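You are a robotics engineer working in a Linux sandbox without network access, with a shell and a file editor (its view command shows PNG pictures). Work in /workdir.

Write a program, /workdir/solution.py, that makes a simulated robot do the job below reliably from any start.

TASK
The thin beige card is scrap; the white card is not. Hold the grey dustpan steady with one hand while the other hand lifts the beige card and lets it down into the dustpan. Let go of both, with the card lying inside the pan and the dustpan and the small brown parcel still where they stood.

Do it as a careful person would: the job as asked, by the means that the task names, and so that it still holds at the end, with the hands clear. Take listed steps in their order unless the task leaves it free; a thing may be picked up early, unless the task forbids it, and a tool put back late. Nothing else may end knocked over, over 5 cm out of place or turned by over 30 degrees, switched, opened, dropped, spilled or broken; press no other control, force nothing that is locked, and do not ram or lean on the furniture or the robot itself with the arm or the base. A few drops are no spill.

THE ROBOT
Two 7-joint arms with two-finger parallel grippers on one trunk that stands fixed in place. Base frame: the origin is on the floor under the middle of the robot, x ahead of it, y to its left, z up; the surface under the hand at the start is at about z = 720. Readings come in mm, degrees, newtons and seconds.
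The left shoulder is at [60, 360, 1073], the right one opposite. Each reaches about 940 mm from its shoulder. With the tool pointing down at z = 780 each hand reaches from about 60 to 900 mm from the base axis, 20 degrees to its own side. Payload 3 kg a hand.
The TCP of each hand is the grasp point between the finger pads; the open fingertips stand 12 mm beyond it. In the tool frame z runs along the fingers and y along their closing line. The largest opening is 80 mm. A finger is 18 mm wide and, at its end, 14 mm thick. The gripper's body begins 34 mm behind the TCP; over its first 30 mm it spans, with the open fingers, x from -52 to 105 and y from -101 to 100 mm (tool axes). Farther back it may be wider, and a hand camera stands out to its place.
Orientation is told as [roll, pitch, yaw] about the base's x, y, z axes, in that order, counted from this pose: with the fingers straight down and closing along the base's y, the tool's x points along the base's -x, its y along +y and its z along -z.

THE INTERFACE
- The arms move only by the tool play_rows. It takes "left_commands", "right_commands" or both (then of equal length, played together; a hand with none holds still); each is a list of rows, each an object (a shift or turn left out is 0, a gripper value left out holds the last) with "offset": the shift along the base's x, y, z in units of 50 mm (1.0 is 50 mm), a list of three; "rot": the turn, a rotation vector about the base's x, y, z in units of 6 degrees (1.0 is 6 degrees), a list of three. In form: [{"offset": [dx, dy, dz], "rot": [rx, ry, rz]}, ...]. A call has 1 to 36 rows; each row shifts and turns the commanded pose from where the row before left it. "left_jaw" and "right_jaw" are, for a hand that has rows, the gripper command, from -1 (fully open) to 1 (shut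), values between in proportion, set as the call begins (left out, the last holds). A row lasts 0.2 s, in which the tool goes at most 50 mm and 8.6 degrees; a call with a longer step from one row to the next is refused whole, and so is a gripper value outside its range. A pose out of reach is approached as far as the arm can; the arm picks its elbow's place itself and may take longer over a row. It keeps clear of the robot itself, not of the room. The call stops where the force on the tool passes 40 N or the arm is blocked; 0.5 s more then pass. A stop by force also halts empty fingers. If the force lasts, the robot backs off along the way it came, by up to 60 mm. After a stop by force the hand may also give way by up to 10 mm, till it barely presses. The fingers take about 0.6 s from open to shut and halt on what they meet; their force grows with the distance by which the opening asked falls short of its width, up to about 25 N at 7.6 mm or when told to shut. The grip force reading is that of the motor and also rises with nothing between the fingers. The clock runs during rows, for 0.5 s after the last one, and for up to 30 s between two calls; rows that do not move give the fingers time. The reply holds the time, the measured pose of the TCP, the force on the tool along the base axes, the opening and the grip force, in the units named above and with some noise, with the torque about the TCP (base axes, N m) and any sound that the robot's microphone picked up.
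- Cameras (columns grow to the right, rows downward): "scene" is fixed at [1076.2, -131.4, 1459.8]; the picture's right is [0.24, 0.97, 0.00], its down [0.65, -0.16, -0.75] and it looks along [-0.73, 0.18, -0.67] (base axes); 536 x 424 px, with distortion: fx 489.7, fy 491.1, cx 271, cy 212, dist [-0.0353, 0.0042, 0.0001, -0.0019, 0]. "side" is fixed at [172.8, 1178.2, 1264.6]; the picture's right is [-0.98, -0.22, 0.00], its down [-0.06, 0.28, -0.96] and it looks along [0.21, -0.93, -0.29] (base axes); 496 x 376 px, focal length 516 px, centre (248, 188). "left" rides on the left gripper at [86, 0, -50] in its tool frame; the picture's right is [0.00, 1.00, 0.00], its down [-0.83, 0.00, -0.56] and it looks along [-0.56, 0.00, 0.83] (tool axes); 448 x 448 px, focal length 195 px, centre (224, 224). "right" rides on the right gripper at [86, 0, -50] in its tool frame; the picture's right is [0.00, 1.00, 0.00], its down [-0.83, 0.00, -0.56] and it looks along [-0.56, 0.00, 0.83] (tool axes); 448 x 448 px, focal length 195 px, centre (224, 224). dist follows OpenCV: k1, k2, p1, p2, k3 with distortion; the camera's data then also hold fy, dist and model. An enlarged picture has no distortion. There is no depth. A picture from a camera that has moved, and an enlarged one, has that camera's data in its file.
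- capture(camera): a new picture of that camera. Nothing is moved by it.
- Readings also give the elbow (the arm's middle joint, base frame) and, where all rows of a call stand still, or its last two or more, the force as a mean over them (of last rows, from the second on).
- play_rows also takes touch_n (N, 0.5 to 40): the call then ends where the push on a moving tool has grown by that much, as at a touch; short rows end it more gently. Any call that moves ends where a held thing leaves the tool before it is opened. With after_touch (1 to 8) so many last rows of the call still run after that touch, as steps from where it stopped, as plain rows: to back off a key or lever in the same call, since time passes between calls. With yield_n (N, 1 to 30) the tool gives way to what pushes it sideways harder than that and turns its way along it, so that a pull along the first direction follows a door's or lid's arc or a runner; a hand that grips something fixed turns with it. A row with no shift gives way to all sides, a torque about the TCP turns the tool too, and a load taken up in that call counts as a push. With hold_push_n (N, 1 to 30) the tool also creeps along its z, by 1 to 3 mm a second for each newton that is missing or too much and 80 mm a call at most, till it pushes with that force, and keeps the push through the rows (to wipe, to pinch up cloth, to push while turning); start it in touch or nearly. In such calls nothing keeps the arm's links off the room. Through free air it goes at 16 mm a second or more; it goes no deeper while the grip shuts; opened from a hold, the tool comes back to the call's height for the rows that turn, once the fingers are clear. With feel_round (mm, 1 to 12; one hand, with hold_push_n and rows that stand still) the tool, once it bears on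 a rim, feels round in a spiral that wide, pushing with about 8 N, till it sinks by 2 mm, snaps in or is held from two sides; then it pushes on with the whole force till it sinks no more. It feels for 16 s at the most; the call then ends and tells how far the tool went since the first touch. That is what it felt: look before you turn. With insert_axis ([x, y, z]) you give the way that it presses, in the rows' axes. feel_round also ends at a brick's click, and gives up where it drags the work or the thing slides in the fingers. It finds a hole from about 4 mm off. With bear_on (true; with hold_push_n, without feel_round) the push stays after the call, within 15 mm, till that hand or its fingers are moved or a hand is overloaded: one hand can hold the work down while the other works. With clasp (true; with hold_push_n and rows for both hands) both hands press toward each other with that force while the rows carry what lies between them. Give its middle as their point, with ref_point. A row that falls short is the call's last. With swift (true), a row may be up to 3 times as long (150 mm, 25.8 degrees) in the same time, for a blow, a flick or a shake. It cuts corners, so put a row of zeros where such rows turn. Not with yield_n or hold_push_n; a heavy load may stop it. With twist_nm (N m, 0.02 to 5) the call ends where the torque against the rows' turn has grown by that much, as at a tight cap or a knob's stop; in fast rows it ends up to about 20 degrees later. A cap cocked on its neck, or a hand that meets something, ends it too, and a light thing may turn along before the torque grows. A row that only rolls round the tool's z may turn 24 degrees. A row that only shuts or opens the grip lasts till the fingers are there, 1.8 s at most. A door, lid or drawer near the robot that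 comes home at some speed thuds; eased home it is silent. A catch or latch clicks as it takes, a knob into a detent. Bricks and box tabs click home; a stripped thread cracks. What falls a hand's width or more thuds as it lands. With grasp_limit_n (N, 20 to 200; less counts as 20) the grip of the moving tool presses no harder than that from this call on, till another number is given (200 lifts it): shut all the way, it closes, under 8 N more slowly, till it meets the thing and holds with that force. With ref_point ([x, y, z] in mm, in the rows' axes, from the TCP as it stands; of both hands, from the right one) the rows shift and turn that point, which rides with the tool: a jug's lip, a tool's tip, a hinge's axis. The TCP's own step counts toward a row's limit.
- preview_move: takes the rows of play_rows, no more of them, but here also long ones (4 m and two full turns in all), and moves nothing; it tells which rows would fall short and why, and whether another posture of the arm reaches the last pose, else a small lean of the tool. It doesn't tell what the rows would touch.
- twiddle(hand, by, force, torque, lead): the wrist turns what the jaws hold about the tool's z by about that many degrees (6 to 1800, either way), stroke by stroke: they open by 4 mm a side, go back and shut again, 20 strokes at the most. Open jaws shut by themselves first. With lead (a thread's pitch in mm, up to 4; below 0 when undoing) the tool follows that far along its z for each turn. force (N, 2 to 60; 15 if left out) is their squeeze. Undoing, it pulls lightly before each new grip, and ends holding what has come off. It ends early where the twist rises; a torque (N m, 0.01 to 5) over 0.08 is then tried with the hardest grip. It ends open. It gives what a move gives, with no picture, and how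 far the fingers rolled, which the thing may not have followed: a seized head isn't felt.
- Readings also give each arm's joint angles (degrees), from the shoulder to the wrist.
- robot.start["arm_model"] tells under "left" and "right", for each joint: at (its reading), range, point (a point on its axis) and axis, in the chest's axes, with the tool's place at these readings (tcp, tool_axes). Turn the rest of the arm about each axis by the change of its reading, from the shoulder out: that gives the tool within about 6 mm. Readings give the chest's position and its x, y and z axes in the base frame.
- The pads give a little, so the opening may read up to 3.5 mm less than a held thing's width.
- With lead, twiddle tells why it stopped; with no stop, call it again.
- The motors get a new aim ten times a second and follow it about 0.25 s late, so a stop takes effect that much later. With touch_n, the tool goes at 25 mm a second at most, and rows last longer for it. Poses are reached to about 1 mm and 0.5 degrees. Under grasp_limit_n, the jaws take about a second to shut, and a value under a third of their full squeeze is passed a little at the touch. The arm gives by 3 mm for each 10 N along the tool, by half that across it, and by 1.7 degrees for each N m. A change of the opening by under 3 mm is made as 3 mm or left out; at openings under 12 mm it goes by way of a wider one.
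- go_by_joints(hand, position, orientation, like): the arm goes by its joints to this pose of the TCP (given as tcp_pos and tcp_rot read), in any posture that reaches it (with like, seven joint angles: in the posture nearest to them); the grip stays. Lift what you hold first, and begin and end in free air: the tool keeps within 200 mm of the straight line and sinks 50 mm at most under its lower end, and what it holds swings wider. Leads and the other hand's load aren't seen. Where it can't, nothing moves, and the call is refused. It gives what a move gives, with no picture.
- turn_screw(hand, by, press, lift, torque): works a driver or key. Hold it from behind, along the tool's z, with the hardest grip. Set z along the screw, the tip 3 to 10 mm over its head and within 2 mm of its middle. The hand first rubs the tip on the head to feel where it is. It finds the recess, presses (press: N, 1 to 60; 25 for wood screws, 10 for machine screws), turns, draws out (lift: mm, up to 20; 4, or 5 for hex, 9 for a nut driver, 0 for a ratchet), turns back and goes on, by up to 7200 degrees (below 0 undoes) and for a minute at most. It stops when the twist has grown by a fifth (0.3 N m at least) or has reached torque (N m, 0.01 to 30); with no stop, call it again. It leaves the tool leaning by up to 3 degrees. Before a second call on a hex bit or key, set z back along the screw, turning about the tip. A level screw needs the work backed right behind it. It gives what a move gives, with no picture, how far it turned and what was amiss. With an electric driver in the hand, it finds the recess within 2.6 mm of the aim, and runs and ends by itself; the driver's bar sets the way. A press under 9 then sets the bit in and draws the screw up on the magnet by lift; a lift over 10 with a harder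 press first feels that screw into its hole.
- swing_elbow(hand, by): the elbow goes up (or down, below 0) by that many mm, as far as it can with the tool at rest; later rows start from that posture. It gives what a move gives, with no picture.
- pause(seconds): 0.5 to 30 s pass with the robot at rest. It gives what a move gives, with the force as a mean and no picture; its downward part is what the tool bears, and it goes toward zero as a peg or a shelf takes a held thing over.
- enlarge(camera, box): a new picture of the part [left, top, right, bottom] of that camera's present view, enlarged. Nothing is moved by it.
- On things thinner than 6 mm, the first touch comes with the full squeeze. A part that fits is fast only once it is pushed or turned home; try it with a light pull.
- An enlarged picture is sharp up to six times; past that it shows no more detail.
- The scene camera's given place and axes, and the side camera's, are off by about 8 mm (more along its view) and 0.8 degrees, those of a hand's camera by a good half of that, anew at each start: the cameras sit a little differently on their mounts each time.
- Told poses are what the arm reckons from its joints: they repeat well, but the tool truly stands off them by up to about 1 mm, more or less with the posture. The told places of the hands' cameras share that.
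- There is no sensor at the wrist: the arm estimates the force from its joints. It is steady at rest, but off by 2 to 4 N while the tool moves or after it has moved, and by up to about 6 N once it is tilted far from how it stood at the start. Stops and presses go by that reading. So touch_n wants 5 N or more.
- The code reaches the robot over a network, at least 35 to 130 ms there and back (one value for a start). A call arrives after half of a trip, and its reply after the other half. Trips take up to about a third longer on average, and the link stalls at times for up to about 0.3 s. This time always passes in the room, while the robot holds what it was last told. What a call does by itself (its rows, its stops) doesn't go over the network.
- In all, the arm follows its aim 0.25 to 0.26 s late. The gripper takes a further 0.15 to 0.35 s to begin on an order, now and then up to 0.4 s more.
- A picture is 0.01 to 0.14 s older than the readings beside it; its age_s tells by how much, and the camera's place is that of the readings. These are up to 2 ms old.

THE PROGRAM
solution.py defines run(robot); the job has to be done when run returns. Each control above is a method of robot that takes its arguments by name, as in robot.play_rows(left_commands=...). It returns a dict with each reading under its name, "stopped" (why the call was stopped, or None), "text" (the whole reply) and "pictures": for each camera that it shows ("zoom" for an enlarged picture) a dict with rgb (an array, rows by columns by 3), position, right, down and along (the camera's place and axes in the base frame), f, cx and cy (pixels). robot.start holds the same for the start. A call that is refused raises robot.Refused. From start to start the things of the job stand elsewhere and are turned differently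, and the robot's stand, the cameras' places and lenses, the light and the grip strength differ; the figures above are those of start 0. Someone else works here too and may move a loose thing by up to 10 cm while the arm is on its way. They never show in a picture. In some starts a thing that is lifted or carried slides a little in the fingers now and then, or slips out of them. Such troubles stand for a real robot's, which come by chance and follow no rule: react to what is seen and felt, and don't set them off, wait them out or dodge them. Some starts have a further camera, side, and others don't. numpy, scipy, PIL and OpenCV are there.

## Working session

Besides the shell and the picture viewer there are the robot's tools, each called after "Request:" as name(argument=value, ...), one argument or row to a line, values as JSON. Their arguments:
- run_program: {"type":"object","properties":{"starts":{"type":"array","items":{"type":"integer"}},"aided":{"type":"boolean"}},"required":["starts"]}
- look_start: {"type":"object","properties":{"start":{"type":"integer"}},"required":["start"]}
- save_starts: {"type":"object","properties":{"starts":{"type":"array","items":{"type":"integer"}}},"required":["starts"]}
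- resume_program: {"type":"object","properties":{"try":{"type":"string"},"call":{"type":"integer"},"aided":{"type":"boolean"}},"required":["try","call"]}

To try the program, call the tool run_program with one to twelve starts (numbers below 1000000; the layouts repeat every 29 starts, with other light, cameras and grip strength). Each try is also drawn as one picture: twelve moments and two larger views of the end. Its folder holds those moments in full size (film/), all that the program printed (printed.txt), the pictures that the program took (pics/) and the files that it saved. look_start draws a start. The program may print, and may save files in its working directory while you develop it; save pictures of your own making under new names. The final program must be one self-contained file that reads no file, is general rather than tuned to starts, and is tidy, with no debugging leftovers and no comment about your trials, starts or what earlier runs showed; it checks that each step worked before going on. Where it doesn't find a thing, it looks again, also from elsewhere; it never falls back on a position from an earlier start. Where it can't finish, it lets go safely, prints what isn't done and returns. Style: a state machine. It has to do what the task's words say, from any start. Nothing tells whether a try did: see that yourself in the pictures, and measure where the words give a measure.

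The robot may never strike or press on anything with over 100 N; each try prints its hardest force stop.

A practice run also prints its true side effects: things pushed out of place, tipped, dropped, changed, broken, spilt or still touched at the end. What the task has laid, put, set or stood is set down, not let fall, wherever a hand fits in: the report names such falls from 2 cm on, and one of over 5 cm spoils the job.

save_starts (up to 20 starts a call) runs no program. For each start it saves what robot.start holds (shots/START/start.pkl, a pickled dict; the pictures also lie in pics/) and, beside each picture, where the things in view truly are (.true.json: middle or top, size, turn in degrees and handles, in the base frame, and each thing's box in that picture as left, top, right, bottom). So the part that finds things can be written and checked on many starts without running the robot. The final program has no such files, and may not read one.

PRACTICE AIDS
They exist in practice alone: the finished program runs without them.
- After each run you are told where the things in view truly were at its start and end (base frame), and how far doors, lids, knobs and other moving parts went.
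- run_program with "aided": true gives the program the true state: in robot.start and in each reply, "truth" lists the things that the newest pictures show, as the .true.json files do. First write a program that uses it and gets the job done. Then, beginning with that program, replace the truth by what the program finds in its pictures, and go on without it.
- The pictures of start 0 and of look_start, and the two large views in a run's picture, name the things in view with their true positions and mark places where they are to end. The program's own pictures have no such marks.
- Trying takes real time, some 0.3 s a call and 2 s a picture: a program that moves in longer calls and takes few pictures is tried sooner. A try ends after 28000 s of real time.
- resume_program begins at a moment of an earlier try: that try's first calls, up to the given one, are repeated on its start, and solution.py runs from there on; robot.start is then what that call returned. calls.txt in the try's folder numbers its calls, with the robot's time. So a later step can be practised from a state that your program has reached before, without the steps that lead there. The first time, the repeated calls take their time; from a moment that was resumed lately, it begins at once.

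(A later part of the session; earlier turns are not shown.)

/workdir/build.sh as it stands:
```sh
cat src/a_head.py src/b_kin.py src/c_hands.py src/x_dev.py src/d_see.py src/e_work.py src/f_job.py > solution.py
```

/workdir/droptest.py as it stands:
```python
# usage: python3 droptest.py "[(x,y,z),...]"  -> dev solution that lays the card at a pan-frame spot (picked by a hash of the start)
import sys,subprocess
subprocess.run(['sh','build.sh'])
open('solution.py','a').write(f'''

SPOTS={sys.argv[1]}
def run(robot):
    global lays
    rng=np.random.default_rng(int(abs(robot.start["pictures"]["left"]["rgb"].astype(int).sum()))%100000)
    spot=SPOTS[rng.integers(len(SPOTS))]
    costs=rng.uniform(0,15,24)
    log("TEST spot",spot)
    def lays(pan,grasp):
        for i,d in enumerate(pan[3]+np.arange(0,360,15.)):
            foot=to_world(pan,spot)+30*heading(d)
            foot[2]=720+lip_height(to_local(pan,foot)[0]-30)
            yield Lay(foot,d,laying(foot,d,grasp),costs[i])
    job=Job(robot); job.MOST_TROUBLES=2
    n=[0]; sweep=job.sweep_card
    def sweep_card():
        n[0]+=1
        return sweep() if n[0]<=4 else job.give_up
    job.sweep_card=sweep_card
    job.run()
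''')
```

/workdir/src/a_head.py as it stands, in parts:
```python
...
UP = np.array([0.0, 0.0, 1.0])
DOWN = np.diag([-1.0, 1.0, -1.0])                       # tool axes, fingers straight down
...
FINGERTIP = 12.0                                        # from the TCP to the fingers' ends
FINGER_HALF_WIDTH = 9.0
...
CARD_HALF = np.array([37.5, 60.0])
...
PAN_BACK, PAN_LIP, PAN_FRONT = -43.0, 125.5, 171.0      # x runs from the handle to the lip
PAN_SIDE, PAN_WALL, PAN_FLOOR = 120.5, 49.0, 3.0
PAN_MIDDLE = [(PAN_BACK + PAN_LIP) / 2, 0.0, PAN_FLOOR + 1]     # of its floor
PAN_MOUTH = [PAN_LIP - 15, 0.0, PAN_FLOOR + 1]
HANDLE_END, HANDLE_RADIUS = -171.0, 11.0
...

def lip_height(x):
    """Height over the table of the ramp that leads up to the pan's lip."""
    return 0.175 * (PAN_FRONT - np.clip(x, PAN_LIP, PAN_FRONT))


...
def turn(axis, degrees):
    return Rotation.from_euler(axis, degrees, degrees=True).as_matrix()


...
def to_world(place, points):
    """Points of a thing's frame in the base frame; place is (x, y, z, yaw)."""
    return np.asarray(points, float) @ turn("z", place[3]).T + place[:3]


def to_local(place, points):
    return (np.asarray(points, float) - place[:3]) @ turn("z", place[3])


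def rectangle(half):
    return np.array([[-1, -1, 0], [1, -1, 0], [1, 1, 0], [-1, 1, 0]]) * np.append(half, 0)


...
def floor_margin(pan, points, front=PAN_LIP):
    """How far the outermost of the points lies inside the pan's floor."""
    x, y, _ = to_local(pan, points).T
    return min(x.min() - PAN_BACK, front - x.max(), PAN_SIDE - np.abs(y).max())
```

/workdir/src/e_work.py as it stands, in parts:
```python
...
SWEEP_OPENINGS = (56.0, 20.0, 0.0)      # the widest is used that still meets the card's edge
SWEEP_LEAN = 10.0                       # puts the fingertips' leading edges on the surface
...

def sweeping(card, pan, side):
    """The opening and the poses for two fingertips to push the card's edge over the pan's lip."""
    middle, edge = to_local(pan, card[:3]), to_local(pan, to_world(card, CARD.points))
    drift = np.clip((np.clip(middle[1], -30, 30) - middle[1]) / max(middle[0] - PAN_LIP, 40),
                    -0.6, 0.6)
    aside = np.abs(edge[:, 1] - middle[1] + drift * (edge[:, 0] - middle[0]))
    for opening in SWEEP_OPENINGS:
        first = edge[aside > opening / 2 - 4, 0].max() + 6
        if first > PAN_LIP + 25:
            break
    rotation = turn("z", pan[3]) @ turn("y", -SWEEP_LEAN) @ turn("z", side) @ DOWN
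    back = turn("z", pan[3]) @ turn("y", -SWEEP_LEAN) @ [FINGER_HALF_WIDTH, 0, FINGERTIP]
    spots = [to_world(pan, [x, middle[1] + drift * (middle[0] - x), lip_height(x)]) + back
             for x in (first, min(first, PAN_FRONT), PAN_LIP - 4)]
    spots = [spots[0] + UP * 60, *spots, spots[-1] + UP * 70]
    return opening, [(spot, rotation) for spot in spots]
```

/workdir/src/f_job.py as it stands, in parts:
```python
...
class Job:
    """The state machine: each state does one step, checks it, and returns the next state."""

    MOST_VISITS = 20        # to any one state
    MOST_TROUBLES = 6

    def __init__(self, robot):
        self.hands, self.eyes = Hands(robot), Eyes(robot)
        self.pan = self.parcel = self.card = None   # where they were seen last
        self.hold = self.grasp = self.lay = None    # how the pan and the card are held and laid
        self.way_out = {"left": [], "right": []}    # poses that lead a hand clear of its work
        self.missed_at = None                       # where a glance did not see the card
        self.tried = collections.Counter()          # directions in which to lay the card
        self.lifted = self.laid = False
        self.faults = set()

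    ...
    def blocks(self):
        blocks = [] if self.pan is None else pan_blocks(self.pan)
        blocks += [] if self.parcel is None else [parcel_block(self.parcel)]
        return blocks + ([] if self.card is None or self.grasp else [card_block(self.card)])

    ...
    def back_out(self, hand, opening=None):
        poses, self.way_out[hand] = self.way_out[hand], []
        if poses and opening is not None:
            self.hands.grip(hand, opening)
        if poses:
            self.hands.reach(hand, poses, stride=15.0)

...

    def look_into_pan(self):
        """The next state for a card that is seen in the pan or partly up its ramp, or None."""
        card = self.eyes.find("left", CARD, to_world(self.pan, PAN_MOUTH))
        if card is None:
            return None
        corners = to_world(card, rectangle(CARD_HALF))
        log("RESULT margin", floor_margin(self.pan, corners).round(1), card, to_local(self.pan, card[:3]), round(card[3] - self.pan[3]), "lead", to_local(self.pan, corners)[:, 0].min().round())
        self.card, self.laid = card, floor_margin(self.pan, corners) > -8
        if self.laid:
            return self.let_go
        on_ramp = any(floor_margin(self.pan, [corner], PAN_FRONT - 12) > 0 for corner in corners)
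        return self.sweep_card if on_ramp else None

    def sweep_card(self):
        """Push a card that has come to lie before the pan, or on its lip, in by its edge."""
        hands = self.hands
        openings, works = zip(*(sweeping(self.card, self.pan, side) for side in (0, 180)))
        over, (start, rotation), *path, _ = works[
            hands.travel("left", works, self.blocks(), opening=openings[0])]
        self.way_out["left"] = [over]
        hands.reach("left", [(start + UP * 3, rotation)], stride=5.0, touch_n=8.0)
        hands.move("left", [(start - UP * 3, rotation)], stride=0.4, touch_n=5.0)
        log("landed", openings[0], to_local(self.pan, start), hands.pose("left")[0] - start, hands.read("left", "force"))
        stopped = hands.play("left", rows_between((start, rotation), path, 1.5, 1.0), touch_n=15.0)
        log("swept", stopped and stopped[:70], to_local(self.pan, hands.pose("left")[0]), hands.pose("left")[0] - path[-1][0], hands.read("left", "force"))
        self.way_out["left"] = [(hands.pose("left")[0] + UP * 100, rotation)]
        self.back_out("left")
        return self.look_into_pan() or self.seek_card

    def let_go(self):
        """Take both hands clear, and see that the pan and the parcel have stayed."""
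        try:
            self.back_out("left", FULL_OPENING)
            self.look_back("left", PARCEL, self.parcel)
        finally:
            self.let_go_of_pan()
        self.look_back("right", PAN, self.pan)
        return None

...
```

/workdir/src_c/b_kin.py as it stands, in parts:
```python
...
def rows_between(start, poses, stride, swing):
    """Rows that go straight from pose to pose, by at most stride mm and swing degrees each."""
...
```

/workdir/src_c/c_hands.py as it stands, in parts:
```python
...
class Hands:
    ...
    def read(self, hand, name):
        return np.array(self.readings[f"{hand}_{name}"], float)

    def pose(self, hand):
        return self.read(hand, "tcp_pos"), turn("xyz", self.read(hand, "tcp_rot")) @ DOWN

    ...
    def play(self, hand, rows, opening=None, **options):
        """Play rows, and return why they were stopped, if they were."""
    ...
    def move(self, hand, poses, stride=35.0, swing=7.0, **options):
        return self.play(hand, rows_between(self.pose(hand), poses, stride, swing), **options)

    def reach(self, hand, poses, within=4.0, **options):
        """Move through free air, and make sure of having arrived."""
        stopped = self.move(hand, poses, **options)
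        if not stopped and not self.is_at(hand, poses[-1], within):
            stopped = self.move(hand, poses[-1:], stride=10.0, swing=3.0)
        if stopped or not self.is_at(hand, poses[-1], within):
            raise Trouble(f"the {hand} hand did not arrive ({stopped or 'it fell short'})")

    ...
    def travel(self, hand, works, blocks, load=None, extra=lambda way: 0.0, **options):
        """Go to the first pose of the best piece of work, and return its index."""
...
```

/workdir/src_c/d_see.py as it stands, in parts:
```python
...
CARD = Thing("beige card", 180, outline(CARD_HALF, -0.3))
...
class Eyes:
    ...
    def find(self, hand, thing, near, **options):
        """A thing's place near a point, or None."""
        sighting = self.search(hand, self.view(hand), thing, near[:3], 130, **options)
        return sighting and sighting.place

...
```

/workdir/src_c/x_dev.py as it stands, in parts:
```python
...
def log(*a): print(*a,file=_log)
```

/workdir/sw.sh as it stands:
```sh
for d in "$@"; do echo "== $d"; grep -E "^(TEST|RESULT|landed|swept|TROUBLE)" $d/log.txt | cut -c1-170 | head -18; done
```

Request:
run_program(
  starts=[287,288,289,291,295,299,311,312],
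)

```text
start 287: the program ran to its end; ended at 148 s after 76 calls; force stops 0; side effects: none; picture: runs/041_start287/film.png
truly, at the start (base frame, mm): dustpan middle [430.0, -335.0, 752.0], turned 80.0 degrees; contents card middle [400.0, 194.0, 820.0], turned -90.0 degrees; small parcel middle [450.0, 200.0, 770.0], turned -90.0 degrees; sponge middle [610.0, -60.0, 736.0]; polythene sleeve middle [660.0, 100.0, 720.0], its own corners [[561.0, 165.0, 720.0], [569.0, 25.0, 720.0], [759.0, 35.0, 720.0], [751.0, 175.0, 720.0]], 100% lying open; red-ink marker pen middle [635.0, 248.0, 730.0], turned 168.0 degrees; marker cap middle [687.0, 237.0, 731.0], turned 168.0 degrees
truly, at the end (base frame, mm): dustpan middle [430.0, -335.0, 752.0], turned 81.0 degrees; contents card middle [457.0, -279.0, 724.0], turned -47.0 degrees; small parcel middle [450.0, 200.0, 770.0], turned -90.0 degrees; red-ink marker pen middle [635.0, 248.0, 730.0], turned 168.0 degrees; marker cap middle [687.0, 237.0, 731.0], turned 168.0 degrees; contents card middle [660.0, 350.0, 720.0], turned -104.0 degrees; polythene sleeve middle [660.0, 100.0, 720.0], its own corners [[561.0, 165.0, 720.0], [569.0, 25.0, 720.0], [759.0, 35.0, 720.0], [751.0, 175.0, 720.0]], 100% lying open
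truly, parts that move: cushion machine switch turns from -10 (shut) to 10 (open) degrees: -10 at the start, -10 to -10 on the way, -10 at the end; sealer timer dial turns from 0 (shut) to 120 (open) degrees: 0 at the start, 0 to 0 on the way, 0 at the end
Done.

start 288: the program ran to its end; ended at 177 s after 95 calls; force stops 0; side effects: none; picture: runs/041_start288/film.png
truly, at the start (base frame, mm): dustpan middle [374.0, -364.0, 752.0], turned 68.0 degrees; contents card middle [350.0, 244.0, 820.0], turned -90.0 degrees; sponge middle [560.0, -10.0, 736.0]; polythene sleeve middle [610.0, 150.0, 720.0], its own corners [[511.0, 215.0, 720.0], [519.0, 75.0, 720.0], [709.0, 85.0, 720.0], [701.0, 225.0, 720.0]], 100% lying open; cotton wick middle [835.0, -56.0, 783.0]; water pot middle [835.0, -46.0, 766.0], turned -90.0 degrees; sealer timer dial middle [865.0, 75.0, 754.0], turned to 0.0 degrees (shut 0.0, open 120.0); sealer arm middle [920.0, 222.0, 875.0], turned to -24.0 degrees (shut -24.0, open 0.0); marker cap middle [637.0, 287.0, 731.0], turned 168.0 degrees; tape dispenser lever middle [880.0, -240.0, 888.0], turned to -0.0 degrees (shut 0.0, open 65.0); red-ink marker pen middle [585.0, 298.0, 730.0], turned 168.0 degrees; gummed tape dispenser middle [914.0, -111.0, 775.0], turned -90.0 degrees; small parcel middle [400.0, 250.0, 770.0], turned -90.0 degrees; heat sealer middle [854.0, 210.0, 767.0], turned -90.0 degrees
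truly, at the end (base frame, mm): dustpan middle [373.0, -363.0, 752.0], turned 69.0 degrees; contents card middle [424.0, -306.0, 726.0], turned -169.0 degrees; small parcel middle [400.0, 250.0, 770.0], turned -90.0 degrees; red-ink marker pen middle [585.0, 298.0, 730.0], turned 168.0 degrees; marker cap middle [637.0, 287.0, 731.0], turned 168.0 degrees; polythene sleeve middle [610.0, 150.0, 720.0], its own corners [[511.0, 215.0, 720.0], [519.0, 75.0, 720.0], [709.0, 85.0, 720.0], [701.0, 225.0, 720.0]], 100% lying open; contents card middle [610.0, 400.0, 720.0], turned -104.0 degrees; sponge middle [560.0, -10.0, 736.0]
truly, parts that move: sealer timer dial turns from 0 (shut) to 120 (open) degrees: 0 at the start, 0 to 0 on the way, 0 at the end; sealer arm turns from -24 (shut) to 0 (open) degrees: -24 at the start, -24 to -24 on the way, -24 at the end; tape dispenser lever turns from 0 (shut) to 65 (open) degrees: -0 at the start, -0 to -0 on the way, -0 at the end; third bench drawer slides from 0 (shut) to 320 (open) mm: 0 at the start, 0 to 0 on the way, 0 at the end; second bench drawer slides from 0 (shut) to 320 (open) mm: 0 at the start, 0 to 0 on the way, 0 at the end; cushion machine switch turns from -10 (shut) to 10 (open) degrees: -10 at the start, -10 to -10 on the way, -10 at the end
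Not done: the beige card is not seen lying in the dustpan

start 289: the program ran to its end; ended at 239 s after 119 calls; force stops 0; side effects: none; picture: runs/041_start289/film.png
truly, at the start (base frame, mm): dustpan middle [451.0, -257.0, 752.0], turned -2.0 degrees; contents card middle [400.0, 244.0, 820.0], turned -90.0 degrees; small parcel middle [450.0, 250.0, 770.0], turned -90.0 degrees; sponge middle [610.0, -10.0, 736.0]; cushion machine switch middle [895.0, -420.0, 844.0], turned to -10.0 degrees (shut -10.0, open 10.0)
truly, at the end (base frame, mm): dustpan middle [451.0, -255.0, 752.0], turned -2.0 degrees; contents card middle [559.0, -284.0, 727.0], turned -154.0 degrees; small parcel middle [448.0, 249.0, 770.0], turned -90.0 degrees; red-ink marker pen middle [635.0, 298.0, 730.0], turned 168.0 degrees; polythene sleeve middle [660.0, 150.0, 720.0], its own corners [[562.0, 215.0, 720.0], [569.0, 75.0, 720.0], [759.0, 85.0, 720.0], [751.0, 225.0, 720.0]], 100% lying open; marker cap middle [687.0, 287.0, 731.0], turned 168.0 degrees; contents card middle [660.0, 400.0, 720.0], turned -104.0 degrees; sponge middle [610.0, -10.0, 736.0]
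truly, parts that move: cushion machine switch turns from -10 (shut) to 10 (open) degrees: -10 at the start, -10 to -10 on the way, -10 at the end; ink pad lid turns from 0 (shut) to 175 (open) degrees: 170 at the start, 170 to 170 on the way, 170 at the end; postal scale tare button slides from 0 (shut) to 2 (open) mm: -0 at the start, -0 to -0 on the way, -0 at the end; tape dispenser lever turns from 0 (shut) to 65 (open) degrees: -0 at the start, -0 to -0 on the way, -0 at the end
sweep_card: there is no clear way for the left hand
sweep_card: there is no clear way for the left hand
sweep_card: there is no clear way for the left hand
Not done: the beige card is not seen lying in the dustpan

start 291: the program ran to its end; ended at 287 s after 162 calls; force stops 1, the hardest at 40 N; side effects: none; picture: runs/041_start291/film.png
truly, at the start (base frame, mm): dustpan middle [431.0, -284.0, 752.0], turned 79.0 degrees; contents card middle [400.0, 244.0, 820.0], turned -90.0 degrees; small parcel middle [450.0, 250.0, 770.0], turned -90.0 degrees; sponge middle [610.0, -10.0, 736.0]; polythene sleeve middle [660.0, 150.0, 720.0], its own corners [[561.0, 215.0, 720.0], [569.0, 75.0, 720.0], [759.0, 85.0, 720.0], [751.0, 225.0, 720.0]], 100% lying open; cushion machine switch middle [895.0, -420.0, 844.0], turned to -10.0 degrees (shut -10.0, open 10.0); red-ink marker pen middle [635.0, 298.0, 730.0], turned 168.0 degrees; tape dispenser lever middle [930.0, -240.0, 888.0], turned to -0.0 degrees (shut 0.0, open 65.0); marker cap middle [687.0, 287.0, 731.0], turned 168.0 degrees
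truly, at the end (base frame, mm): dustpan middle [429.0, -283.0, 752.0], turned 79.0 degrees; contents card middle [413.0, -219.0, 724.0], turned -93.0 degrees; small parcel middle [449.0, 249.0, 770.0], turned -90.0 degrees; red-ink marker pen middle [635.0, 298.0, 730.0], turned 168.0 degrees; polythene sleeve middle [660.0, 150.0, 720.0], its own corners [[561.0, 215.0, 720.0], [569.0, 75.0, 720.0], [759.0, 85.0, 720.0], [751.0, 225.0, 720.0]], 100% lying open; marker cap middle [687.0, 287.0, 731.0], turned 168.0 degrees; contents card middle [660.0, 400.0, 720.0], turned -104.0 degrees; sponge middle [610.0, -10.0, 736.0]
truly, parts that move: cushion machine switch turns from -10 (shut) to 10 (open) degrees: -10 at the start, -10 to -10 on the way, -10 at the end; tape dispenser lever turns from 0 (shut) to 65 (open) degrees: -0 at the start, -0 to -0 on the way, -0 at the end; third bench drawer slides from 0 (shut) to 320 (open) mm: 0 at the start, 0 to 0 on the way, 0 at the end; second bench drawer slides from 0 (shut) to 320 (open) mm: 0 at the start, 0 to 0 on the way, 0 at the end; ink pad lid turns from 0 (shut) to 175 (open) degrees: 170 at the start, 170 to 170 on the way, 170 at the end; postal scale tare button slides from 0 (shut) to 2 (open) mm: -0 at the start, -0 to -0 on the way, -0 at the end
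Done.

start 295: the program ran to its end; ended at 140 s after 78 calls; force stops 0; side effects: none; picture: runs/041_start295/film.png
truly, at the start (base frame, mm): dustpan middle [384.0, -327.0, 752.0], turned 73.0 degrees; contents card middle [350.0, 194.0, 820.0], turned -90.0 degrees; sponge middle [560.0, -60.0, 736.0]; small parcel middle [400.0, 200.0, 770.0], turned -90.0 degrees; polythene sleeve middle [610.0, 100.0, 720.0], its own corners [[511.0, 165.0, 720.0], [519.0, 25.0, 720.0], [709.0, 35.0, 720.0], [701.0, 175.0, 720.0]], 100% lying open; red-ink marker pen middle [585.0, 248.0, 730.0], turned 168.0 degrees; marker cap middle [637.0, 237.0, 731.0], turned 168.0 degrees; third bench drawer middle [467.0, -199.0, 589.0], slid to 0.0 (shut 0.0, open 320.0); cotton wick middle [835.0, -106.0, 783.0]
truly, at the end (base frame, mm): dustpan middle [386.0, -328.0, 752.0], turned 72.0 degrees; contents card middle [364.0, -255.0, 726.0], turned -136.0 degrees; small parcel middle [400.0, 200.0, 770.0], turned -90.0 degrees; red-ink marker pen middle [585.0, 248.0, 730.0], turned 168.0 degrees; marker cap middle [637.0, 237.0, 731.0], turned 168.0 degrees; contents card middle [610.0, 350.0, 720.0], turned -104.0 degrees; polythene sleeve middle [610.0, 100.0, 720.0], its own corners [[511.0, 165.0, 720.0], [519.0, 25.0, 720.0], [709.0, 35.0, 720.0], [701.0, 175.0, 720.0]], 100% lying open; ink pad middle [575.0, 490.0, 726.0], turned -90.0 degrees
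truly, parts that move: third bench drawer slides from 0 (shut) to 320 (open) mm: 0 at the start, 0 to 0 on the way, 0 at the end; second bench drawer slides from 0 (shut) to 320 (open) mm: 0 at the start, 0 to 0 on the way, 0 at the end; tape dispenser lever turns from 0 (shut) to 65 (open) degrees: -0 at the start, -0 to -0 on the way, -0 at the end; sealer timer dial turns from 0 (shut) to 120 (open) degrees: 0 at the start, 0 to 0 on the way, 0 at the end
Done.

start 299: the program ran to its end; ended at 149 s after 75 calls; force stops 0; side effects: none; picture: runs/041_start299/film.png
truly, at the start (base frame, mm): dustpan middle [380.0, -388.0, 752.0], turned 111.0 degrees; contents card middle [350.0, 294.0, 820.0], turned -90.0 degrees; sponge middle [560.0, 40.0, 736.0]; polythene sleeve middle [610.0, 200.0, 720.0], its own corners [[512.0, 265.0, 720.0], [519.0, 125.0, 720.0], [709.0, 135.0, 720.0], [701.0, 275.0, 720.0]], 100% lying open; small parcel middle [400.0, 300.0, 770.0], turned -90.0 degrees; cotton wick middle [835.0, -7.0, 783.0]; water pot middle [835.0, 4.0, 766.0], turned -90.0 degrees
truly, at the end (base frame, mm): dustpan middle [383.0, -387.0, 752.0], turned 111.0 degrees; contents card middle [368.0, -294.0, 726.0], turned 22.0 degrees; small parcel middle [400.0, 300.0, 770.0], turned -90.0 degrees; red-ink marker pen middle [585.0, 348.0, 730.0], turned 168.0 degrees; polythene sleeve middle [610.0, 200.0, 720.0], its own corners [[512.0, 265.0, 720.0], [519.0, 125.0, 720.0], [709.0, 135.0, 720.0], [701.0, 275.0, 720.0]], 100% lying open; marker cap middle [637.0, 337.0, 731.0], turned 168.0 degrees; sponge middle [560.0, 40.0, 736.0]; contents card middle [610.0, 450.0, 720.0], turned -104.0 degrees; cushion machine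 switch middle [845.0, -370.0, 844.0], turned to -10.0 degrees (shut -10.0, open 10.0)
truly, parts that move: start button slides from 0 (shut) to 3 (open) mm: -0 at the start, -0 to -0 on the way, -0 at the end; cushion machine switch turns from -10 (shut) to 10 (open) degrees: -10 at the start, -10 to -10 on the way, -10 at the end
Done.

start 311: the program ran to its end; ended at 295 s after 136 calls; force stops 0; side effects: none; picture: runs/041_start311/film.png
truly, at the start (base frame, mm): dustpan middle [410.0, -252.0, 752.0], turned -94.0 degrees; contents card middle [400.0, 244.0, 820.0], turned -90.0 degrees; small parcel middle [450.0, 250.0, 770.0], turned -90.0 degrees; sponge middle [610.0, -10.0, 736.0]; polythene sleeve middle [660.0, 150.0, 720.0], its own corners [[562.0, 215.0, 720.0], [569.0, 75.0, 720.0], [759.0, 85.0, 720.0], [751.0, 225.0, 720.0]], 100% lying open; red-ink marker pen middle [635.0, 298.0, 730.0], turned 168.0 degrees; marker cap middle [687.0, 287.0, 731.0], turned 168.0 degrees
truly, at the end (base frame, mm): dustpan middle [412.0, -252.0, 752.0], turned -94.0 degrees; contents card middle [386.0, 185.0, 820.0], turned -62.0 degrees; small parcel middle [448.0, 249.0, 770.0], turned -90.0 degrees; red-ink marker pen middle [635.0, 298.0, 730.0], turned 168.0 degrees
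truly, parts that move: third bench drawer slides from 0 (shut) to 320 (open) mm: 0 at the start, 0 to 0 on the way, 0 at the end; second bench drawer slides from 0 (shut) to 320 (open) mm: 0 at the start, 0 to 0 on the way, 0 at the end; ink pad lid turns from 0 (shut) to 175 (open) degrees: 170 at the start, 170 to 170 on the way, 170 at the end
carry_card: there is no clear way for the left hand
carry_card: there is no clear way for the left hand
carry_card: there is no clear way for the left hand
Not done: the beige card is not seen lying in the dustpan

start 312: the program ran to its end; ended at 165 s after 83 calls; force stops 0; side effects: none; picture: runs/041_start312/film.png
truly, at the start (base frame, mm): dustpan middle [394.0, -401.0, 752.0], turned 76.0 degrees; contents card middle [350.0, 294.0, 820.0], turned -90.0 degrees; sponge middle [560.0, 40.0, 736.0]; small parcel middle [400.0, 300.0, 770.0], turned -90.0 degrees; polythene sleeve middle [610.0, 200.0, 720.0], its own corners [[511.0, 265.0, 720.0], [519.0, 125.0, 720.0], [709.0, 135.0, 720.0], [701.0, 275.0, 720.0]], 100% lying open; cushion machine switch middle [845.0, -370.0, 844.0], turned to -10.0 degrees (shut -10.0, open 10.0); start button middle [845.0, -510.0, 843.0], slid to -0.0 (shut 0.0, open 3.0); red-ink marker pen middle [585.0, 348.0, 730.0], turned 168.0 degrees; mug middle [740.0, -630.0, 767.0], turned -50.0 degrees; marker cap middle [637.0, 337.0, 731.0], turned 168.0 degrees; cotton wick middle [835.0, -6.0, 783.0]; water pot middle [835.0, 4.0, 766.0], turned -90.0 degrees
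truly, at the end (base frame, mm): dustpan middle [395.0, -402.0, 752.0], turned 76.0 degrees; contents card middle [386.0, -311.0, 725.0], turned 166.0 degrees; small parcel middle [400.0, 300.0, 770.0], turned -90.0 degrees; red-ink marker pen middle [585.0, 348.0, 730.0], turned 168.0 degrees; polythene sleeve middle [610.0, 200.0, 720.0], its own corners [[511.0, 265.0, 720.0], [519.0, 125.0, 720.0], [709.0, 135.0, 720.0], [701.0, 275.0, 720.0]], 100% lying open; marker cap middle [637.0, 337.0, 731.0], turned 168.0 degrees; sponge middle [560.0, 40.0, 736.0]; contents card middle [610.0, 450.0, 720.0], turned -104.0 degrees
truly, parts that move: cushion machine switch turns from -10 (shut) to 10 (open) degrees: -10 at the start, -10 to -10 on the way, -10 at the end; start button slides from 0 (shut) to 3 (open) mm: -0 at the start, -0 to -0 on the way, -0 at the end; second bench drawer slides from 0 (shut) to 320 (open) mm: 0 at the start, 0 to 0 on the way, 0 at the end; third bench drawer slides from 0 (shut) to 320 (open) mm: 0 at the start, 0 to 0 on the way, 0 at the end
Done.
```

```bash
cd /workdir && sh sw.sh runs/041_*
```

```text
== runs/041_start287
TEST spot (165, -40, 0)
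RESULT margin -123.0 [ 503.3 -165.2  724.    36.5] [179.8 -44.4   4. ] -44 lead 111.0
landed 56.0 [257.3 -63.1  13.4] [1.3 0.2 0.4] [ 3.6 -1.4 -0.1]
swept None [128.2 -30.8  20.2] [ 1.9 -0.4 -1.1] [1.4 0.6 1.3]
RESULT margin -1.5 [ 457.3 -278.4  724.    43. ] [ 60.7 -17.3   4. ] -38 lead -6.0
== runs/041_start288
TEST spot (110, -30, 0)
RESULT margin -44.3 [ 442.5 -281.5  724.   -71.9] [102.6 -34.6   4. ] -140 lead 35.0
landed 56.0 [169.2 -41.5  14.9] [ 0.3 -0.7  0.8] [-0.3 -0.3  1.5]
swept None [128.  -36.4  21.1] [-0.5 -0.1 -0.2] [ 0.2  0.9 -0.8]
RESULT margin -22.5 [ 420.5 -296.   724.   -72.6] [ 81.1 -19.5   4. ] -141 lead 14.0
landed 0.0 [157.2 -19.5  17. ] [ 0.7 -0.6  0.9] [ 0.  -1.1  0. ]
swept None [129.  -19.7  21.7] [0.5 0.6 0.4] [0.5 0.4 0.3]
RESULT margin -11.3 [ 423.1 -305.8  724.   -78.9] [ 72.8 -25.5   4. ] -147 lead 9.0
landed 0.0 [146.5 -25.5  18.9] [ 0.2 -0.8  0.8] [-0.4 -0.4  0.3]
swept None [127.2 -26.6  21.8] [ 0.7 -1.4  0.5] [ 0.1  0.3 -1.1]
RESULT margin -10.1 [ 423.4 -306.9  724.   -79.6] [ 72.  -26.2   4. ] -148 lead 8.0
landed 0.0 [145.4 -26.2  19.1] [-0.2  0.7  0.5] [-0.2  0.   0.7]
swept None [129.6 -25.2  21.3] [-0.4  1.6 -0. ] [ 0.2  0.4 -1.5]
RESULT margin -10.0 [ 423.4 -306.9  724.   -79.7] [ 72.  -26.2   4. ] -148 lead 8.0
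== runs/041_start289
TEST spot (110, -30, 0)
RESULT margin -52.3 [ 557.8 -284.9  724.   -64.5] [107.3 -26.5   4. ] -63 lead 37.0
TROUBLE there is no clear way for the left hand
RESULT margin -50.5 [ 556.2 -285.4  724.   -66.9] [105.7 -27.1   4. ] -65 lead 36.0
TROUBLE there is no clear way for the left hand
RESULT margin -50.7 [ 556.  -289.9  724.   -63. ] [105.6 -31.5   4. ] -61 lead 35.0
TROUBLE there is no clear way for the left hand
== runs/041_start291
TEST spot (185, 30, 0)
RESULT margin -140.6 [445.  -87.3 724.   12.7] [196.   23.2   4. ] -66 lead 126.0
landed 56.0 [262.5  23.2  13.4] [ 0.1 -0.1  0.4] [-1.6  0.9  1.6]
swept stopped in row 18 (left hand): the force on the tool passed its limit  [129.8  24.6  20.9] [-1.1  1.7 -0.4] [ 0.5  1.4 -0.4]
RESULT margin -26.1 [ 420.7 -197.1  724.     4.7] [83.6 25.5  4. ] -74 lead 16.0
landed 20.0 [162.8  25.5  16. ] [0.4 0.1 0.7] [0.2 0.7 0.7]
swept None [128.7  26.1  21.4] [-0.4  0.5  0.1] [-0.1  3.8 -0.1]
RESULT margin 0.4 [ 411.7 -218.8  724.    -3.4] [60.5 30.1  4. ] -82 lead -4.0
== runs/041_start295
TEST spot (110, -30, 0)
RESULT margin -41.8 [ 453.  -239.9  724.   -24. ] [103.5 -38.8   4. ] -96 lead 40.0
landed 56.0 [179.5 -54.1  13.4] [-0.2 -0.7  0.5] [ 1.4 -1.5  2.4]
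swept None [126.8 -44.3  20.9] [ 1.  -1.8 -0.4] [ 1.1 -0.1  2.8]
RESULT margin -7.6 [ 363.2 -254.5  724.   -46. ] [62.5 42.4  4. ] -118 lead -8.0
== runs/041_start299
TEST spot (165, -40, 0)
RESULT margin -94.8 [ 359.5 -216.8  724.   -85.8] [167.2 -39.2   4. ] -197 lead 114.0
landed 56.0 [231.4 -51.8  13.4] [ 0.5 -0.2  0.2] [-0.1 -0.7 -0.4]
swept None [127.7 -29.1  21.4] [ 0.2 -0.5  0.1] [-0.2  2.3  3.2]
RESULT margin -5.1 [ 367.8 -294.3  724.   -67.9] [ 91.8 -19.4   4. ] -179 lead 53.0
== runs/041_start311
TEST spot (165, -40, 0)
TROUBLE there is no clear way for the left hand
TROUBLE there is no clear way for the left hand
TROUBLE there is no clear way for the left hand
== runs/041_start312
TEST spot (185, 30, 0)
RESULT margin -119.2 [ 414.1 -205.6  724.    89.2] [194.7  29.    4. ] 13 lead 145.0
landed 56.0 [256.2  29.   13.4] [0.5 0.4 1.1] [ 0.3 -0.3  1.5]
swept None [130.7  30.9  21.2] [-1.2  2.8 -0.1] [ 2.1 -0.2  0.5]
RESULT margin -18.2 [ 389.1 -296.6  724.    70.5] [100.3  31.7   4. ] -6 lead 57.0
landed 0.0 [155.9  33.8  17.2] [ 0.1 -0.4  1.3] [-0.4 -0.5  1.2]
swept None [128.4  33.3  22.1] [-0.6  0.3  0.8] [0.7 1.1 0.9]
RESULT margin 1.1 [ 385.3 -309.7  724.    76.2] [86.8 32.3  4. ] 0 lead 49.0
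```

```bash
cd /workdir && python3 - <<'EOF'
p='src/e_work.py'; s=open(p).read()
old=s[s.index("def sweeping("):]
new='''def sweeping(card, pan, side):
    """The opening and the poses for two fingertips to push the card's edge up the pan's ramp."""
    (x, y, _), edge = to_local(pan, card[:3]), to_local(pan, to_world(card, CARD.points))
    drift = np.clip((np.clip(y, -30, 30) - y) / max(x - PAN_LIP, 40), -0.6, 0.6)
    aside = np.abs(edge[:, 1] - y - drift * (x - edge[:, 0]))
    for opening in SWEEP_OPENINGS:
        behind = edge[aside > opening / 2 - 4, 0].max() + 6
        if behind > PAN_LIP + 25:
            break
    lean = turn("z", pan[3]) @ turn("y", -SWEEP_LEAN)
    spots = [to_world(pan, [stop, y + drift * (x - stop), ramp_height(stop)])
             + lean @ [FINGER_HALF_WIDTH, 0, FINGERTIP]
             for stop in (behind, min(behind, PAN_FRONT), PAN_LIP)]
    return opening, [(spot, lean @ turn("z", side) @ DOWN)
                     for spot in (spots[0] + UP * 60, *spots, spots[-1] + UP * 100)]
'''
s=s.replace(old,new); open(p,'w').write(s)
p='src/a_head.py'; s=open(p).read()
s=s.replace("def lip_height","def ramp_height").replace("PAN_MIDDLE = [(PAN_BACK + PAN_LIP) / 2, 0.0, PAN_FLOOR + 1]     # of its floor\n","")
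open(p,'w').write(s)
s=open('droptest.py').read().replace("lip_height","ramp_height"); open('droptest.py','w').write(s)

p='src/f_job.py'; s=open(p).read()
old=s[s.index('    def look_into_pan('):s.index('    def let_go(self)')]
new='''    def look_into_pan(self):
        """The next state for a card that is seen in the pan or partly up its ramp, or None."""
        card = self.eyes.find("left", CARD, to_world(self.pan, PAN_MOUTH))
        if card is None:
            return None
        corners = to_world(card, rectangle(CARD_HALF))
        log("RESULT margin", floor_margin(self.pan, corners).round(1), card, to_local(self.pan, card[:3]), round(card[3] - self.pan[3]), "lead", to_local(self.pan, corners)[:, 0].min().round())
        self.card = card
        self.laid = (floor_margin(self.pan, corners, PAN_FRONT) > -5
                     and floor_margin(self.pan, [card[:3]]) > 15)
        juts_out = to_local(self.pan, corners)[:, 0].max() > PAN_LIP + 15
        on_ramp = any(floor_margin(self.pan, [corner], PAN_FRONT - 12) > 0 for corner in corners)
        if juts_out and on_ramp and self.sweeps < self.MOST_SWEEPS:
            return self.sweep_card
        return self.let_go if self.laid else None

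    def sweep_card(self):
        """Push a card that has slipped on to the ramp in by its edge, without pressing on it."""
        hands = self.hands
        openings, works = zip(*(sweeping(self.card, self.pan, side) for side in (0, 180)))
        over, (start, rotation), *path, _ = works[
            hands.travel("left", works, self.blocks(), opening=openings[0])]
        self.sweeps, self.laid, self.way_out["left"] = self.sweeps + 1, False, [over]
        hands.reach("left", [(start + UP * 3, rotation)], stride=5.0, touch_n=8.0)
        hands.move("left", [(start - UP * 3, rotation)], stride=0.4, touch_n=5.0)
        log("landed", openings[0], to_local(self.pan, start), hands.pose("left")[0] - start, hands.read("left", "force"))
        hands.play("left", rows_between((start, rotation), path, 1.5, 1.0), touch_n=15.0)
        log("swept", hands.readings["stopped"] and hands.readings["stopped"][:70], to_local(self.pan, hands.pose("left")[0]), hands.pose("left")[0] - path[-1][0])
        self.way_out["left"] = [(hands.pose("left")[0] + UP * 100, rotation)]
        self.back_out("left")
        return self.look_into_pan() or self.seek_card

'''
s=s.replace(old,new)
s=s.replace("    MOST_TROUBLES = 6\n","    MOST_TROUBLES = 6\n    MOST_SWEEPS = 4\n")
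s=s.replace("        self.lifted = self.laid = False\n","        self.sweeps = 0\n        self.lifted = self.laid = False\n")
open(p,'w').write(s)
EOF
grep -n "PAN_MIDDLE\|PAN_MOUTH" src/*.py | cut -c1-120; python3 droptest.py "[(100,-65,0),(120,60,0),(140,0,0),(175,-60,0),(190,50,0),(200,-20,0)]"
```

```text
src/a_head.py:27:PAN_MOUTH = [PAN_LIP - 15, 0.0, PAN_FLOOR + 1]
src/f_job.py:254:        card = self.eyes.find("left", CARD, to_world(self.pan, PAN_MOUTH))
```

Request:
run_program(
  starts=[204,205,209,213,217,222,225,232],
)

```text
start 204: the program ran to its end; ended at 161 s after 83 calls; force stops 0; side effects: none; picture: runs/042_start204/film.png
truly, at the start (base frame, mm): dustpan middle [431.0, -284.0, 752.0], turned 79.0 degrees; contents card middle [400.0, 244.0, 820.0], turned -90.0 degrees; sponge middle [610.0, -10.0, 736.0]; polythene sleeve middle [660.0, 150.0, 720.0], its own corners [[562.0, 215.0, 720.0], [569.0, 75.0, 720.0], [759.0, 85.0, 720.0], [751.0, 225.0, 720.0]], 100% lying open; small parcel middle [450.0, 250.0, 770.0], turned -90.0 degrees; red-ink marker pen middle [635.0, 298.0, 730.0], turned 168.0 degrees; marker cap middle [687.0, 287.0, 731.0], turned 168.0 degrees; cotton wick middle [885.0, -57.0, 783.0]; sealer arm middle [970.0, 222.0, 875.0], turned to -24.0 degrees (shut -24.0, open 0.0); sealer timer dial middle [915.0, 75.0, 754.0], turned to 0.0 degrees (shut 0.0, open 120.0); water pot middle [885.0, -46.0, 766.0], turned -90.0 degrees; contents card middle [660.0, 400.0, 720.0], turned -104.0 degrees
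truly, at the end (base frame, mm): dustpan middle [433.0, -284.0, 752.0], turned 79.0 degrees; contents card middle [419.0, -212.0, 726.0], turned -105.0 degrees; small parcel middle [450.0, 250.0, 770.0], turned -90.0 degrees; red-ink marker pen middle [635.0, 298.0, 730.0], turned 168.0 degrees; polythene sleeve middle [660.0, 150.0, 720.0], its own corners [[562.0, 215.0, 720.0], [569.0, 75.0, 720.0], [759.0, 85.0, 720.0], [751.0, 225.0, 720.0]], 100% lying open; marker cap middle [687.0, 287.0, 731.0], turned 168.0 degrees; contents card middle [660.0, 400.0, 720.0], turned -104.0 degrees; sponge middle [610.0, -10.0, 736.0]
truly, parts that move: sealer arm turns from -24 (shut) to 0 (open) degrees: -24 at the start, -24 to -24 on the way, -24 at the end; sealer timer dial turns from 0 (shut) to 120 (open) degrees: 0 at the start, 0 to 0 on the way, 0 at the end
Done.

start 205: the program ran to its end; ended at 203 s after 109 calls; force stops 0; side effects: none; picture: runs/042_start205/film.png
truly, at the start (base frame, mm): dustpan middle [458.0, -358.0, 752.0], turned 100.0 degrees; contents card middle [450.0, 194.0, 820.0], turned -90.0 degrees; small parcel middle [500.0, 200.0, 770.0], turned -90.0 degrees; sponge middle [660.0, -60.0, 736.0]; polythene sleeve middle [710.0, 100.0, 720.0], its own corners [[611.0, 165.0, 720.0], [619.0, 25.0, 720.0], [809.0, 35.0, 720.0], [801.0, 175.0, 720.0]], 100% lying open; red-ink marker pen middle [685.0, 248.0, 730.0], turned 168.0 degrees; marker cap middle [737.0, 237.0, 731.0], turned 168.0 degrees
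truly, at the end (base frame, mm): dustpan middle [456.0, -371.0, 752.0], turned 100.0 degrees; contents card middle [492.0, -297.0, 726.0], turned -119.0 degrees; small parcel middle [500.0, 200.0, 770.0], turned -90.0 degrees
truly, parts that move: third bench drawer slides from 0 (shut) to 320 (open) mm: 0 at the start, 0 to 0 on the way, 0 at the end; second bench drawer slides from 0 (shut) to 320 (open) mm: 0 at the start, 0 to 0 on the way, 0 at the end
Not done: the dustpan is not seen where it stood

start 209: the program ran to its end; ended at 195 s after 63 calls; force stops 0; side effects: none; picture: runs/042_start209/film.png
truly, at the start (base frame, mm): dustpan middle [501.0, -227.0, 752.0], turned -12.0 degrees; contents card middle [450.0, 244.0, 820.0], turned -90.0 degrees; polythene sleeve middle [710.0, 150.0, 720.0], its own corners [[611.0, 215.0, 720.0], [619.0, 75.0, 720.0], [809.0, 85.0, 720.0], [801.0, 225.0, 720.0]], 100% lying open; small parcel middle [500.0, 250.0, 770.0], turned -90.0 degrees; sponge middle [660.0, -10.0, 736.0]; red-ink marker pen middle [685.0, 298.0, 730.0], turned 168.0 degrees; marker cap middle [737.0, 287.0, 731.0], turned 168.0 degrees; contents card middle [710.0, 400.0, 720.0], turned -104.0 degrees; sealer arm middle [1020.0, 222.0, 875.0], turned to -24.0 degrees (shut -24.0, open 0.0); cotton wick middle [935.0, -56.0, 783.0]; sealer timer dial middle [965.0, 75.0, 754.0], turned to 0.0 degrees (shut 0.0, open 120.0); water pot middle [935.0, -46.0, 766.0], turned -90.0 degrees
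truly, at the end (base frame, mm): dustpan middle [501.0, -228.0, 752.0], turned -13.0 degrees; contents card middle [438.0, 187.0, 820.0], turned -72.0 degrees; small parcel middle [500.0, 250.0, 770.0], turned -90.0 degrees
truly, parts that move: sealer arm turns from -24 (shut) to 0 (open) degrees: -24 at the start, -24 to -24 on the way, -24 at the end; sealer timer dial turns from 0 (shut) to 120 (open) degrees: 0 at the start, 0 to 0 on the way, 0 at the end
carry_card: there is no clear way for the left hand
carry_card: there is no clear way for the left hand
carry_card: there is no clear way for the left hand
Not done: the beige card is not seen lying in the dustpan

start 213: the program ran to its end; ended at 193 s after 71 calls; force stops 0; side effects: none; picture: runs/042_start213/film.png
truly, at the start (base frame, mm): dustpan middle [467.0, -266.0, 752.0], turned -85.0 degrees; contents card middle [400.0, 294.0, 820.0], turned -90.0 degrees; sponge middle [610.0, 40.0, 736.0]; small parcel middle [450.0, 300.0, 770.0], turned -90.0 degrees; polythene sleeve middle [660.0, 200.0, 720.0], its own corners [[562.0, 265.0, 720.0], [569.0, 125.0, 720.0], [759.0, 135.0, 720.0], [751.0, 275.0, 720.0]], 100% lying open; red-ink marker pen middle [635.0, 348.0, 730.0], turned 168.0 degrees; marker cap middle [687.0, 337.0, 731.0], turned 168.0 degrees
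truly, at the end (base frame, mm): dustpan middle [468.0, -266.0, 752.0], turned -84.0 degrees; contents card middle [388.0, 236.0, 820.0], turned -51.0 degrees; small parcel middle [450.0, 300.0, 770.0], turned -90.0 degrees; red-ink marker pen middle [635.0, 348.0, 730.0], turned 168.0 degrees; polythene sleeve middle [660.0, 200.0, 720.0], its own corners [[562.0, 265.0, 720.0], [569.0, 125.0, 720.0], [759.0, 135.0, 720.0], [751.0, 275.0, 720.0]], 100% lying open; sponge middle [610.0, 40.0, 736.0]; marker cap middle [687.0, 337.0, 731.0], turned 168.0 degrees
truly, parts that move: tape dispenser lever turns from 0 (shut) to 65 (open) degrees: -0 at the start, -0 to -0 on the way, -0 at the end
hold_pan: the dustpan has moved
carry_card: there is no clear way for the left hand
carry_card: there is no clear way for the left hand
Not done: the beige card is not seen lying in the dustpan

start 217: the program ran to its end; ended at 149 s after 75 calls; force stops 0; side effects: none; picture: runs/042_start217/film.png
truly, at the start (base frame, mm): dustpan middle [498.0, -228.0, 752.0], turned -10.0 degrees; contents card middle [450.0, 244.0, 820.0], turned -90.0 degrees; small parcel middle [500.0, 250.0, 770.0], turned -90.0 degrees; polythene sleeve middle [710.0, 150.0, 720.0], its own corners [[612.0, 215.0, 720.0], [619.0, 75.0, 720.0], [809.0, 85.0, 720.0], [801.0, 225.0, 720.0]], 100% lying open; sponge middle [660.0, -10.0, 736.0]; red-ink marker pen middle [685.0, 298.0, 730.0], turned 168.0 degrees; marker cap middle [737.0, 287.0, 731.0], turned 168.0 degrees; contents card middle [710.0, 400.0, 720.0], turned -104.0 degrees; cotton wick middle [935.0, -57.0, 783.0]; sealer timer dial middle [965.0, 75.0, 754.0], turned to 0.0 degrees (shut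 0.0, open 120.0); sealer arm middle [1020.0, 222.0, 875.0], turned to -24.0 degrees (shut -24.0, open 0.0); water pot middle [935.0, -46.0, 766.0], turned -90.0 degrees
truly, at the end (base frame, mm): dustpan middle [498.0, -230.0, 752.0], turned -10.0 degrees; contents card middle [656.0, -266.0, 725.0], turned -129.0 degrees; small parcel middle [500.0, 250.0, 770.0], turned -90.0 degrees; red-ink marker pen middle [685.0, 298.0, 730.0], turned 168.0 degrees; polythene sleeve middle [710.0, 150.0, 720.0], its own corners [[612.0, 215.0, 720.0], [619.0, 75.0, 720.0], [809.0, 85.0, 720.0], [801.0, 225.0, 720.0]], 100% lying open; marker cap middle [737.0, 287.0, 731.0], turned 168.0 degrees
truly, parts that move: sealer timer dial turns from 0 (shut) to 120 (open) degrees: 0 at the start, 0 to 0 on the way, 0 at the end; sealer arm turns from -24 (shut) to 0 (open) degrees: -24 at the start, -24 to -24 on the way, -24 at the end; tape dispenser lever turns from 0 (shut) to 65 (open) degrees: -0 at the start, -0 to -0 on the way, -0 at the end; cushion machine switch turns from -10 (shut) to 10 (open) degrees: -10 at the start, -10 to -10 on the way, -10 at the end; start button slides from 0 (shut) to 3 (open) mm: -0 at the start, -0 to -0 on the way, -0 at the end
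sweep_card: there is no clear way for the left hand
sweep_card: there is no clear way for the left hand
sweep_card: there is no clear way for the left hand
Not done: the beige card is not seen lying in the dustpan

start 222: the program ran to its end; ended at 189 s after 104 calls; force stops 0; side effects: none; picture: runs/042_start222/film.png
truly, at the start (base frame, mm): dustpan middle [459.0, -363.0, 752.0], turned 88.0 degrees; contents card middle [400.0, 244.0, 820.0], turned -90.0 degrees; small parcel middle [450.0, 250.0, 770.0], turned -90.0 degrees; sponge middle [610.0, -10.0, 736.0]
truly, at the end (base frame, mm): dustpan middle [462.0, -376.0, 752.0], turned 88.0 degrees; contents card middle [415.0, -296.0, 726.0], turned -94.0 degrees; small parcel middle [450.0, 250.0, 770.0], turned -90.0 degrees; red-ink marker pen middle [635.0, 298.0, 730.0], turned 168.0 degrees; polythene sleeve middle [660.0, 150.0, 720.0], its own corners [[561.0, 215.0, 720.0], [569.0, 75.0, 720.0], [759.0, 85.0, 720.0], [751.0, 225.0, 720.0]], 100% lying open; marker cap middle [687.0, 287.0, 731.0], turned 168.0 degrees; contents card middle [660.0, 400.0, 720.0], turned -104.0 degrees; sponge middle [610.0, -10.0, 736.0]
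truly, parts that move: cushion machine switch turns from -10 (shut) to 10 (open) degrees: -10 at the start, -10 to -10 on the way, -10 at the end
Not done: the dustpan is not seen where it stood

start 225: the program ran to its end; ended at 193 s after 93 calls; force stops 0; side effects: none; picture: runs/042_start225/film.png
truly, at the start (base frame, mm): dustpan middle [394.0, -401.0, 752.0], turned 76.0 degrees; contents card middle [350.0, 294.0, 820.0], turned -90.0 degrees; sponge middle [560.0, 40.0, 736.0]; cotton wick middle [835.0, -6.0, 783.0]; water pot middle [835.0, 4.0, 766.0], turned -90.0 degrees; polythene sleeve middle [610.0, 200.0, 720.0], its own corners [[511.0, 265.0, 720.0], [519.0, 125.0, 720.0], [709.0, 135.0, 720.0], [701.0, 275.0, 720.0]], 100% lying open; tape dispenser lever middle [880.0, -190.0, 888.0], turned to -0.0 degrees (shut 0.0, open 65.0); sealer timer dial middle [865.0, 125.0, 754.0], turned to 0.0 degrees (shut 0.0, open 120.0); gummed tape dispenser middle [914.0, -61.0, 775.0], turned -90.0 degrees; small parcel middle [400.0, 300.0, 770.0], turned -90.0 degrees; marker cap middle [637.0, 337.0, 731.0], turned 168.0 degrees; sealer arm middle [920.0, 272.0, 875.0], turned to -24.0 degrees (shut -24.0, open 0.0); red-ink marker pen middle [585.0, 348.0, 730.0], turned 168.0 degrees; gummed tape roll middle [967.0, -100.0, 789.0], turned 0.0 degrees; third bench drawer middle [467.0, -99.0, 589.0], slid to 0.0 (shut 0.0, open 320.0)
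truly, at the end (base frame, mm): dustpan middle [395.0, -401.0, 752.0], turned 76.0 degrees; contents card middle [417.0, -335.0, 726.0], turned 109.0 degrees; small parcel middle [400.0, 300.0, 770.0], turned -90.0 degrees; red-ink marker pen middle [585.0, 348.0, 730.0], turned 168.0 degrees; polythene sleeve middle [610.0, 200.0, 720.0], its own corners [[511.0, 265.0, 720.0], [519.0, 125.0, 720.0], [709.0, 135.0, 720.0], [701.0, 275.0, 720.0]], 100% lying open; marker cap middle [637.0, 337.0, 731.0], turned 168.0 degrees; sponge middle [560.0, 40.0, 736.0]; contents card middle [610.0, 450.0, 720.0], turned -104.0 degrees
truly, parts that move: tape dispenser lever turns from 0 (shut) to 65 (open) degrees: -0 at the start, -0 to -0 on the way, -0 at the end; sealer timer dial turns from 0 (shut) to 120 (open) degrees: 0 at the start, 0 to 0 on the way, 0 at the end; sealer arm turns from -24 (shut) to 0 (open) degrees: -24 at the start, -24 to -24 on the way, -24 at the end; third bench drawer slides from 0 (shut) to 320 (open) mm: 0 at the start, 0 to 0 on the way, 0 at the end; start button slides from 0 (shut) to 3 (open) mm: -0 at the start, -0 to -0 on the way, -0 at the end; cushion machine switch turns from -10 (shut) to 10 (open) degrees: -10 at the start, -10 to -10 on the way, -10 at the end
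Done.

start 232: the program ran to its end; ended at 153 s after 74 calls; force stops 0; side effects: none; picture: runs/042_start232/film.png
truly, at the start (base frame, mm): dustpan middle [449.0, -194.0, 752.0], turned 2.0 degrees; contents card middle [400.0, 294.0, 820.0], turned -90.0 degrees; polythene sleeve middle [660.0, 200.0, 720.0], its own corners [[562.0, 265.0, 720.0], [569.0, 125.0, 720.0], [759.0, 135.0, 720.0], [751.0, 275.0, 720.0]], 100% lying open; sponge middle [610.0, 40.0, 736.0]; small parcel middle [450.0, 300.0, 770.0], turned -90.0 degrees; red-ink marker pen middle [635.0, 348.0, 730.0], turned 168.0 degrees; marker cap middle [687.0, 337.0, 731.0], turned 168.0 degrees; sealer arm middle [970.0, 272.0, 875.0], turned to -24.0 degrees (shut -24.0, open 0.0); contents card middle [660.0, 450.0, 720.0], turned -104.0 degrees; cotton wick middle [885.0, -7.0, 783.0]; sealer timer dial middle [915.0, 125.0, 754.0], turned to 0.0 degrees (shut 0.0, open 120.0); water pot middle [885.0, 4.0, 766.0], turned -90.0 degrees; cushion machine switch middle [895.0, -370.0, 844.0], turned to -10.0 degrees (shut -10.0, open 10.0)
truly, at the end (base frame, mm): dustpan middle [445.0, -195.0, 752.0], turned 2.0 degrees; contents card middle [485.0, -171.0, 724.0], turned 158.0 degrees; small parcel middle [450.0, 300.0, 770.0], turned -90.0 degrees; red-ink marker pen middle [635.0, 348.0, 730.0], turned 168.0 degrees; polythene sleeve middle [660.0, 200.0, 720.0], its own corners [[562.0, 265.0, 720.0], [569.0, 125.0, 720.0], [759.0, 135.0, 720.0], [751.0, 275.0, 720.0]], 100% lying open; sponge middle [610.0, 40.0, 736.0]; marker cap middle [687.0, 337.0, 731.0], turned 168.0 degrees
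truly, parts that move: sealer arm turns from -24 (shut) to 0 (open) degrees: -24 at the start, -24 to -24 on the way, -24 at the end; sealer timer dial turns from 0 (shut) to 120 (open) degrees: 0 at the start, 0 to 0 on the way, 0 at the end; cushion machine switch turns from -10 (shut) to 10 (open) degrees: -10 at the start, -10 to -10 on the way, -10 at the end; third bench drawer slides from 0 (shut) to 320 (open) mm: 0 at the start, 0 to 0 on the way, 0 at the end; second bench drawer slides from 0 (shut) to 320 (open) mm: 0 at the start, 0 to 0 on the way, 0 at the end; tape dispenser lever turns from 0 (shut) to 65 (open) degrees: -0 at the start, -0 to -0 on the way, -0 at the end
Done.
```

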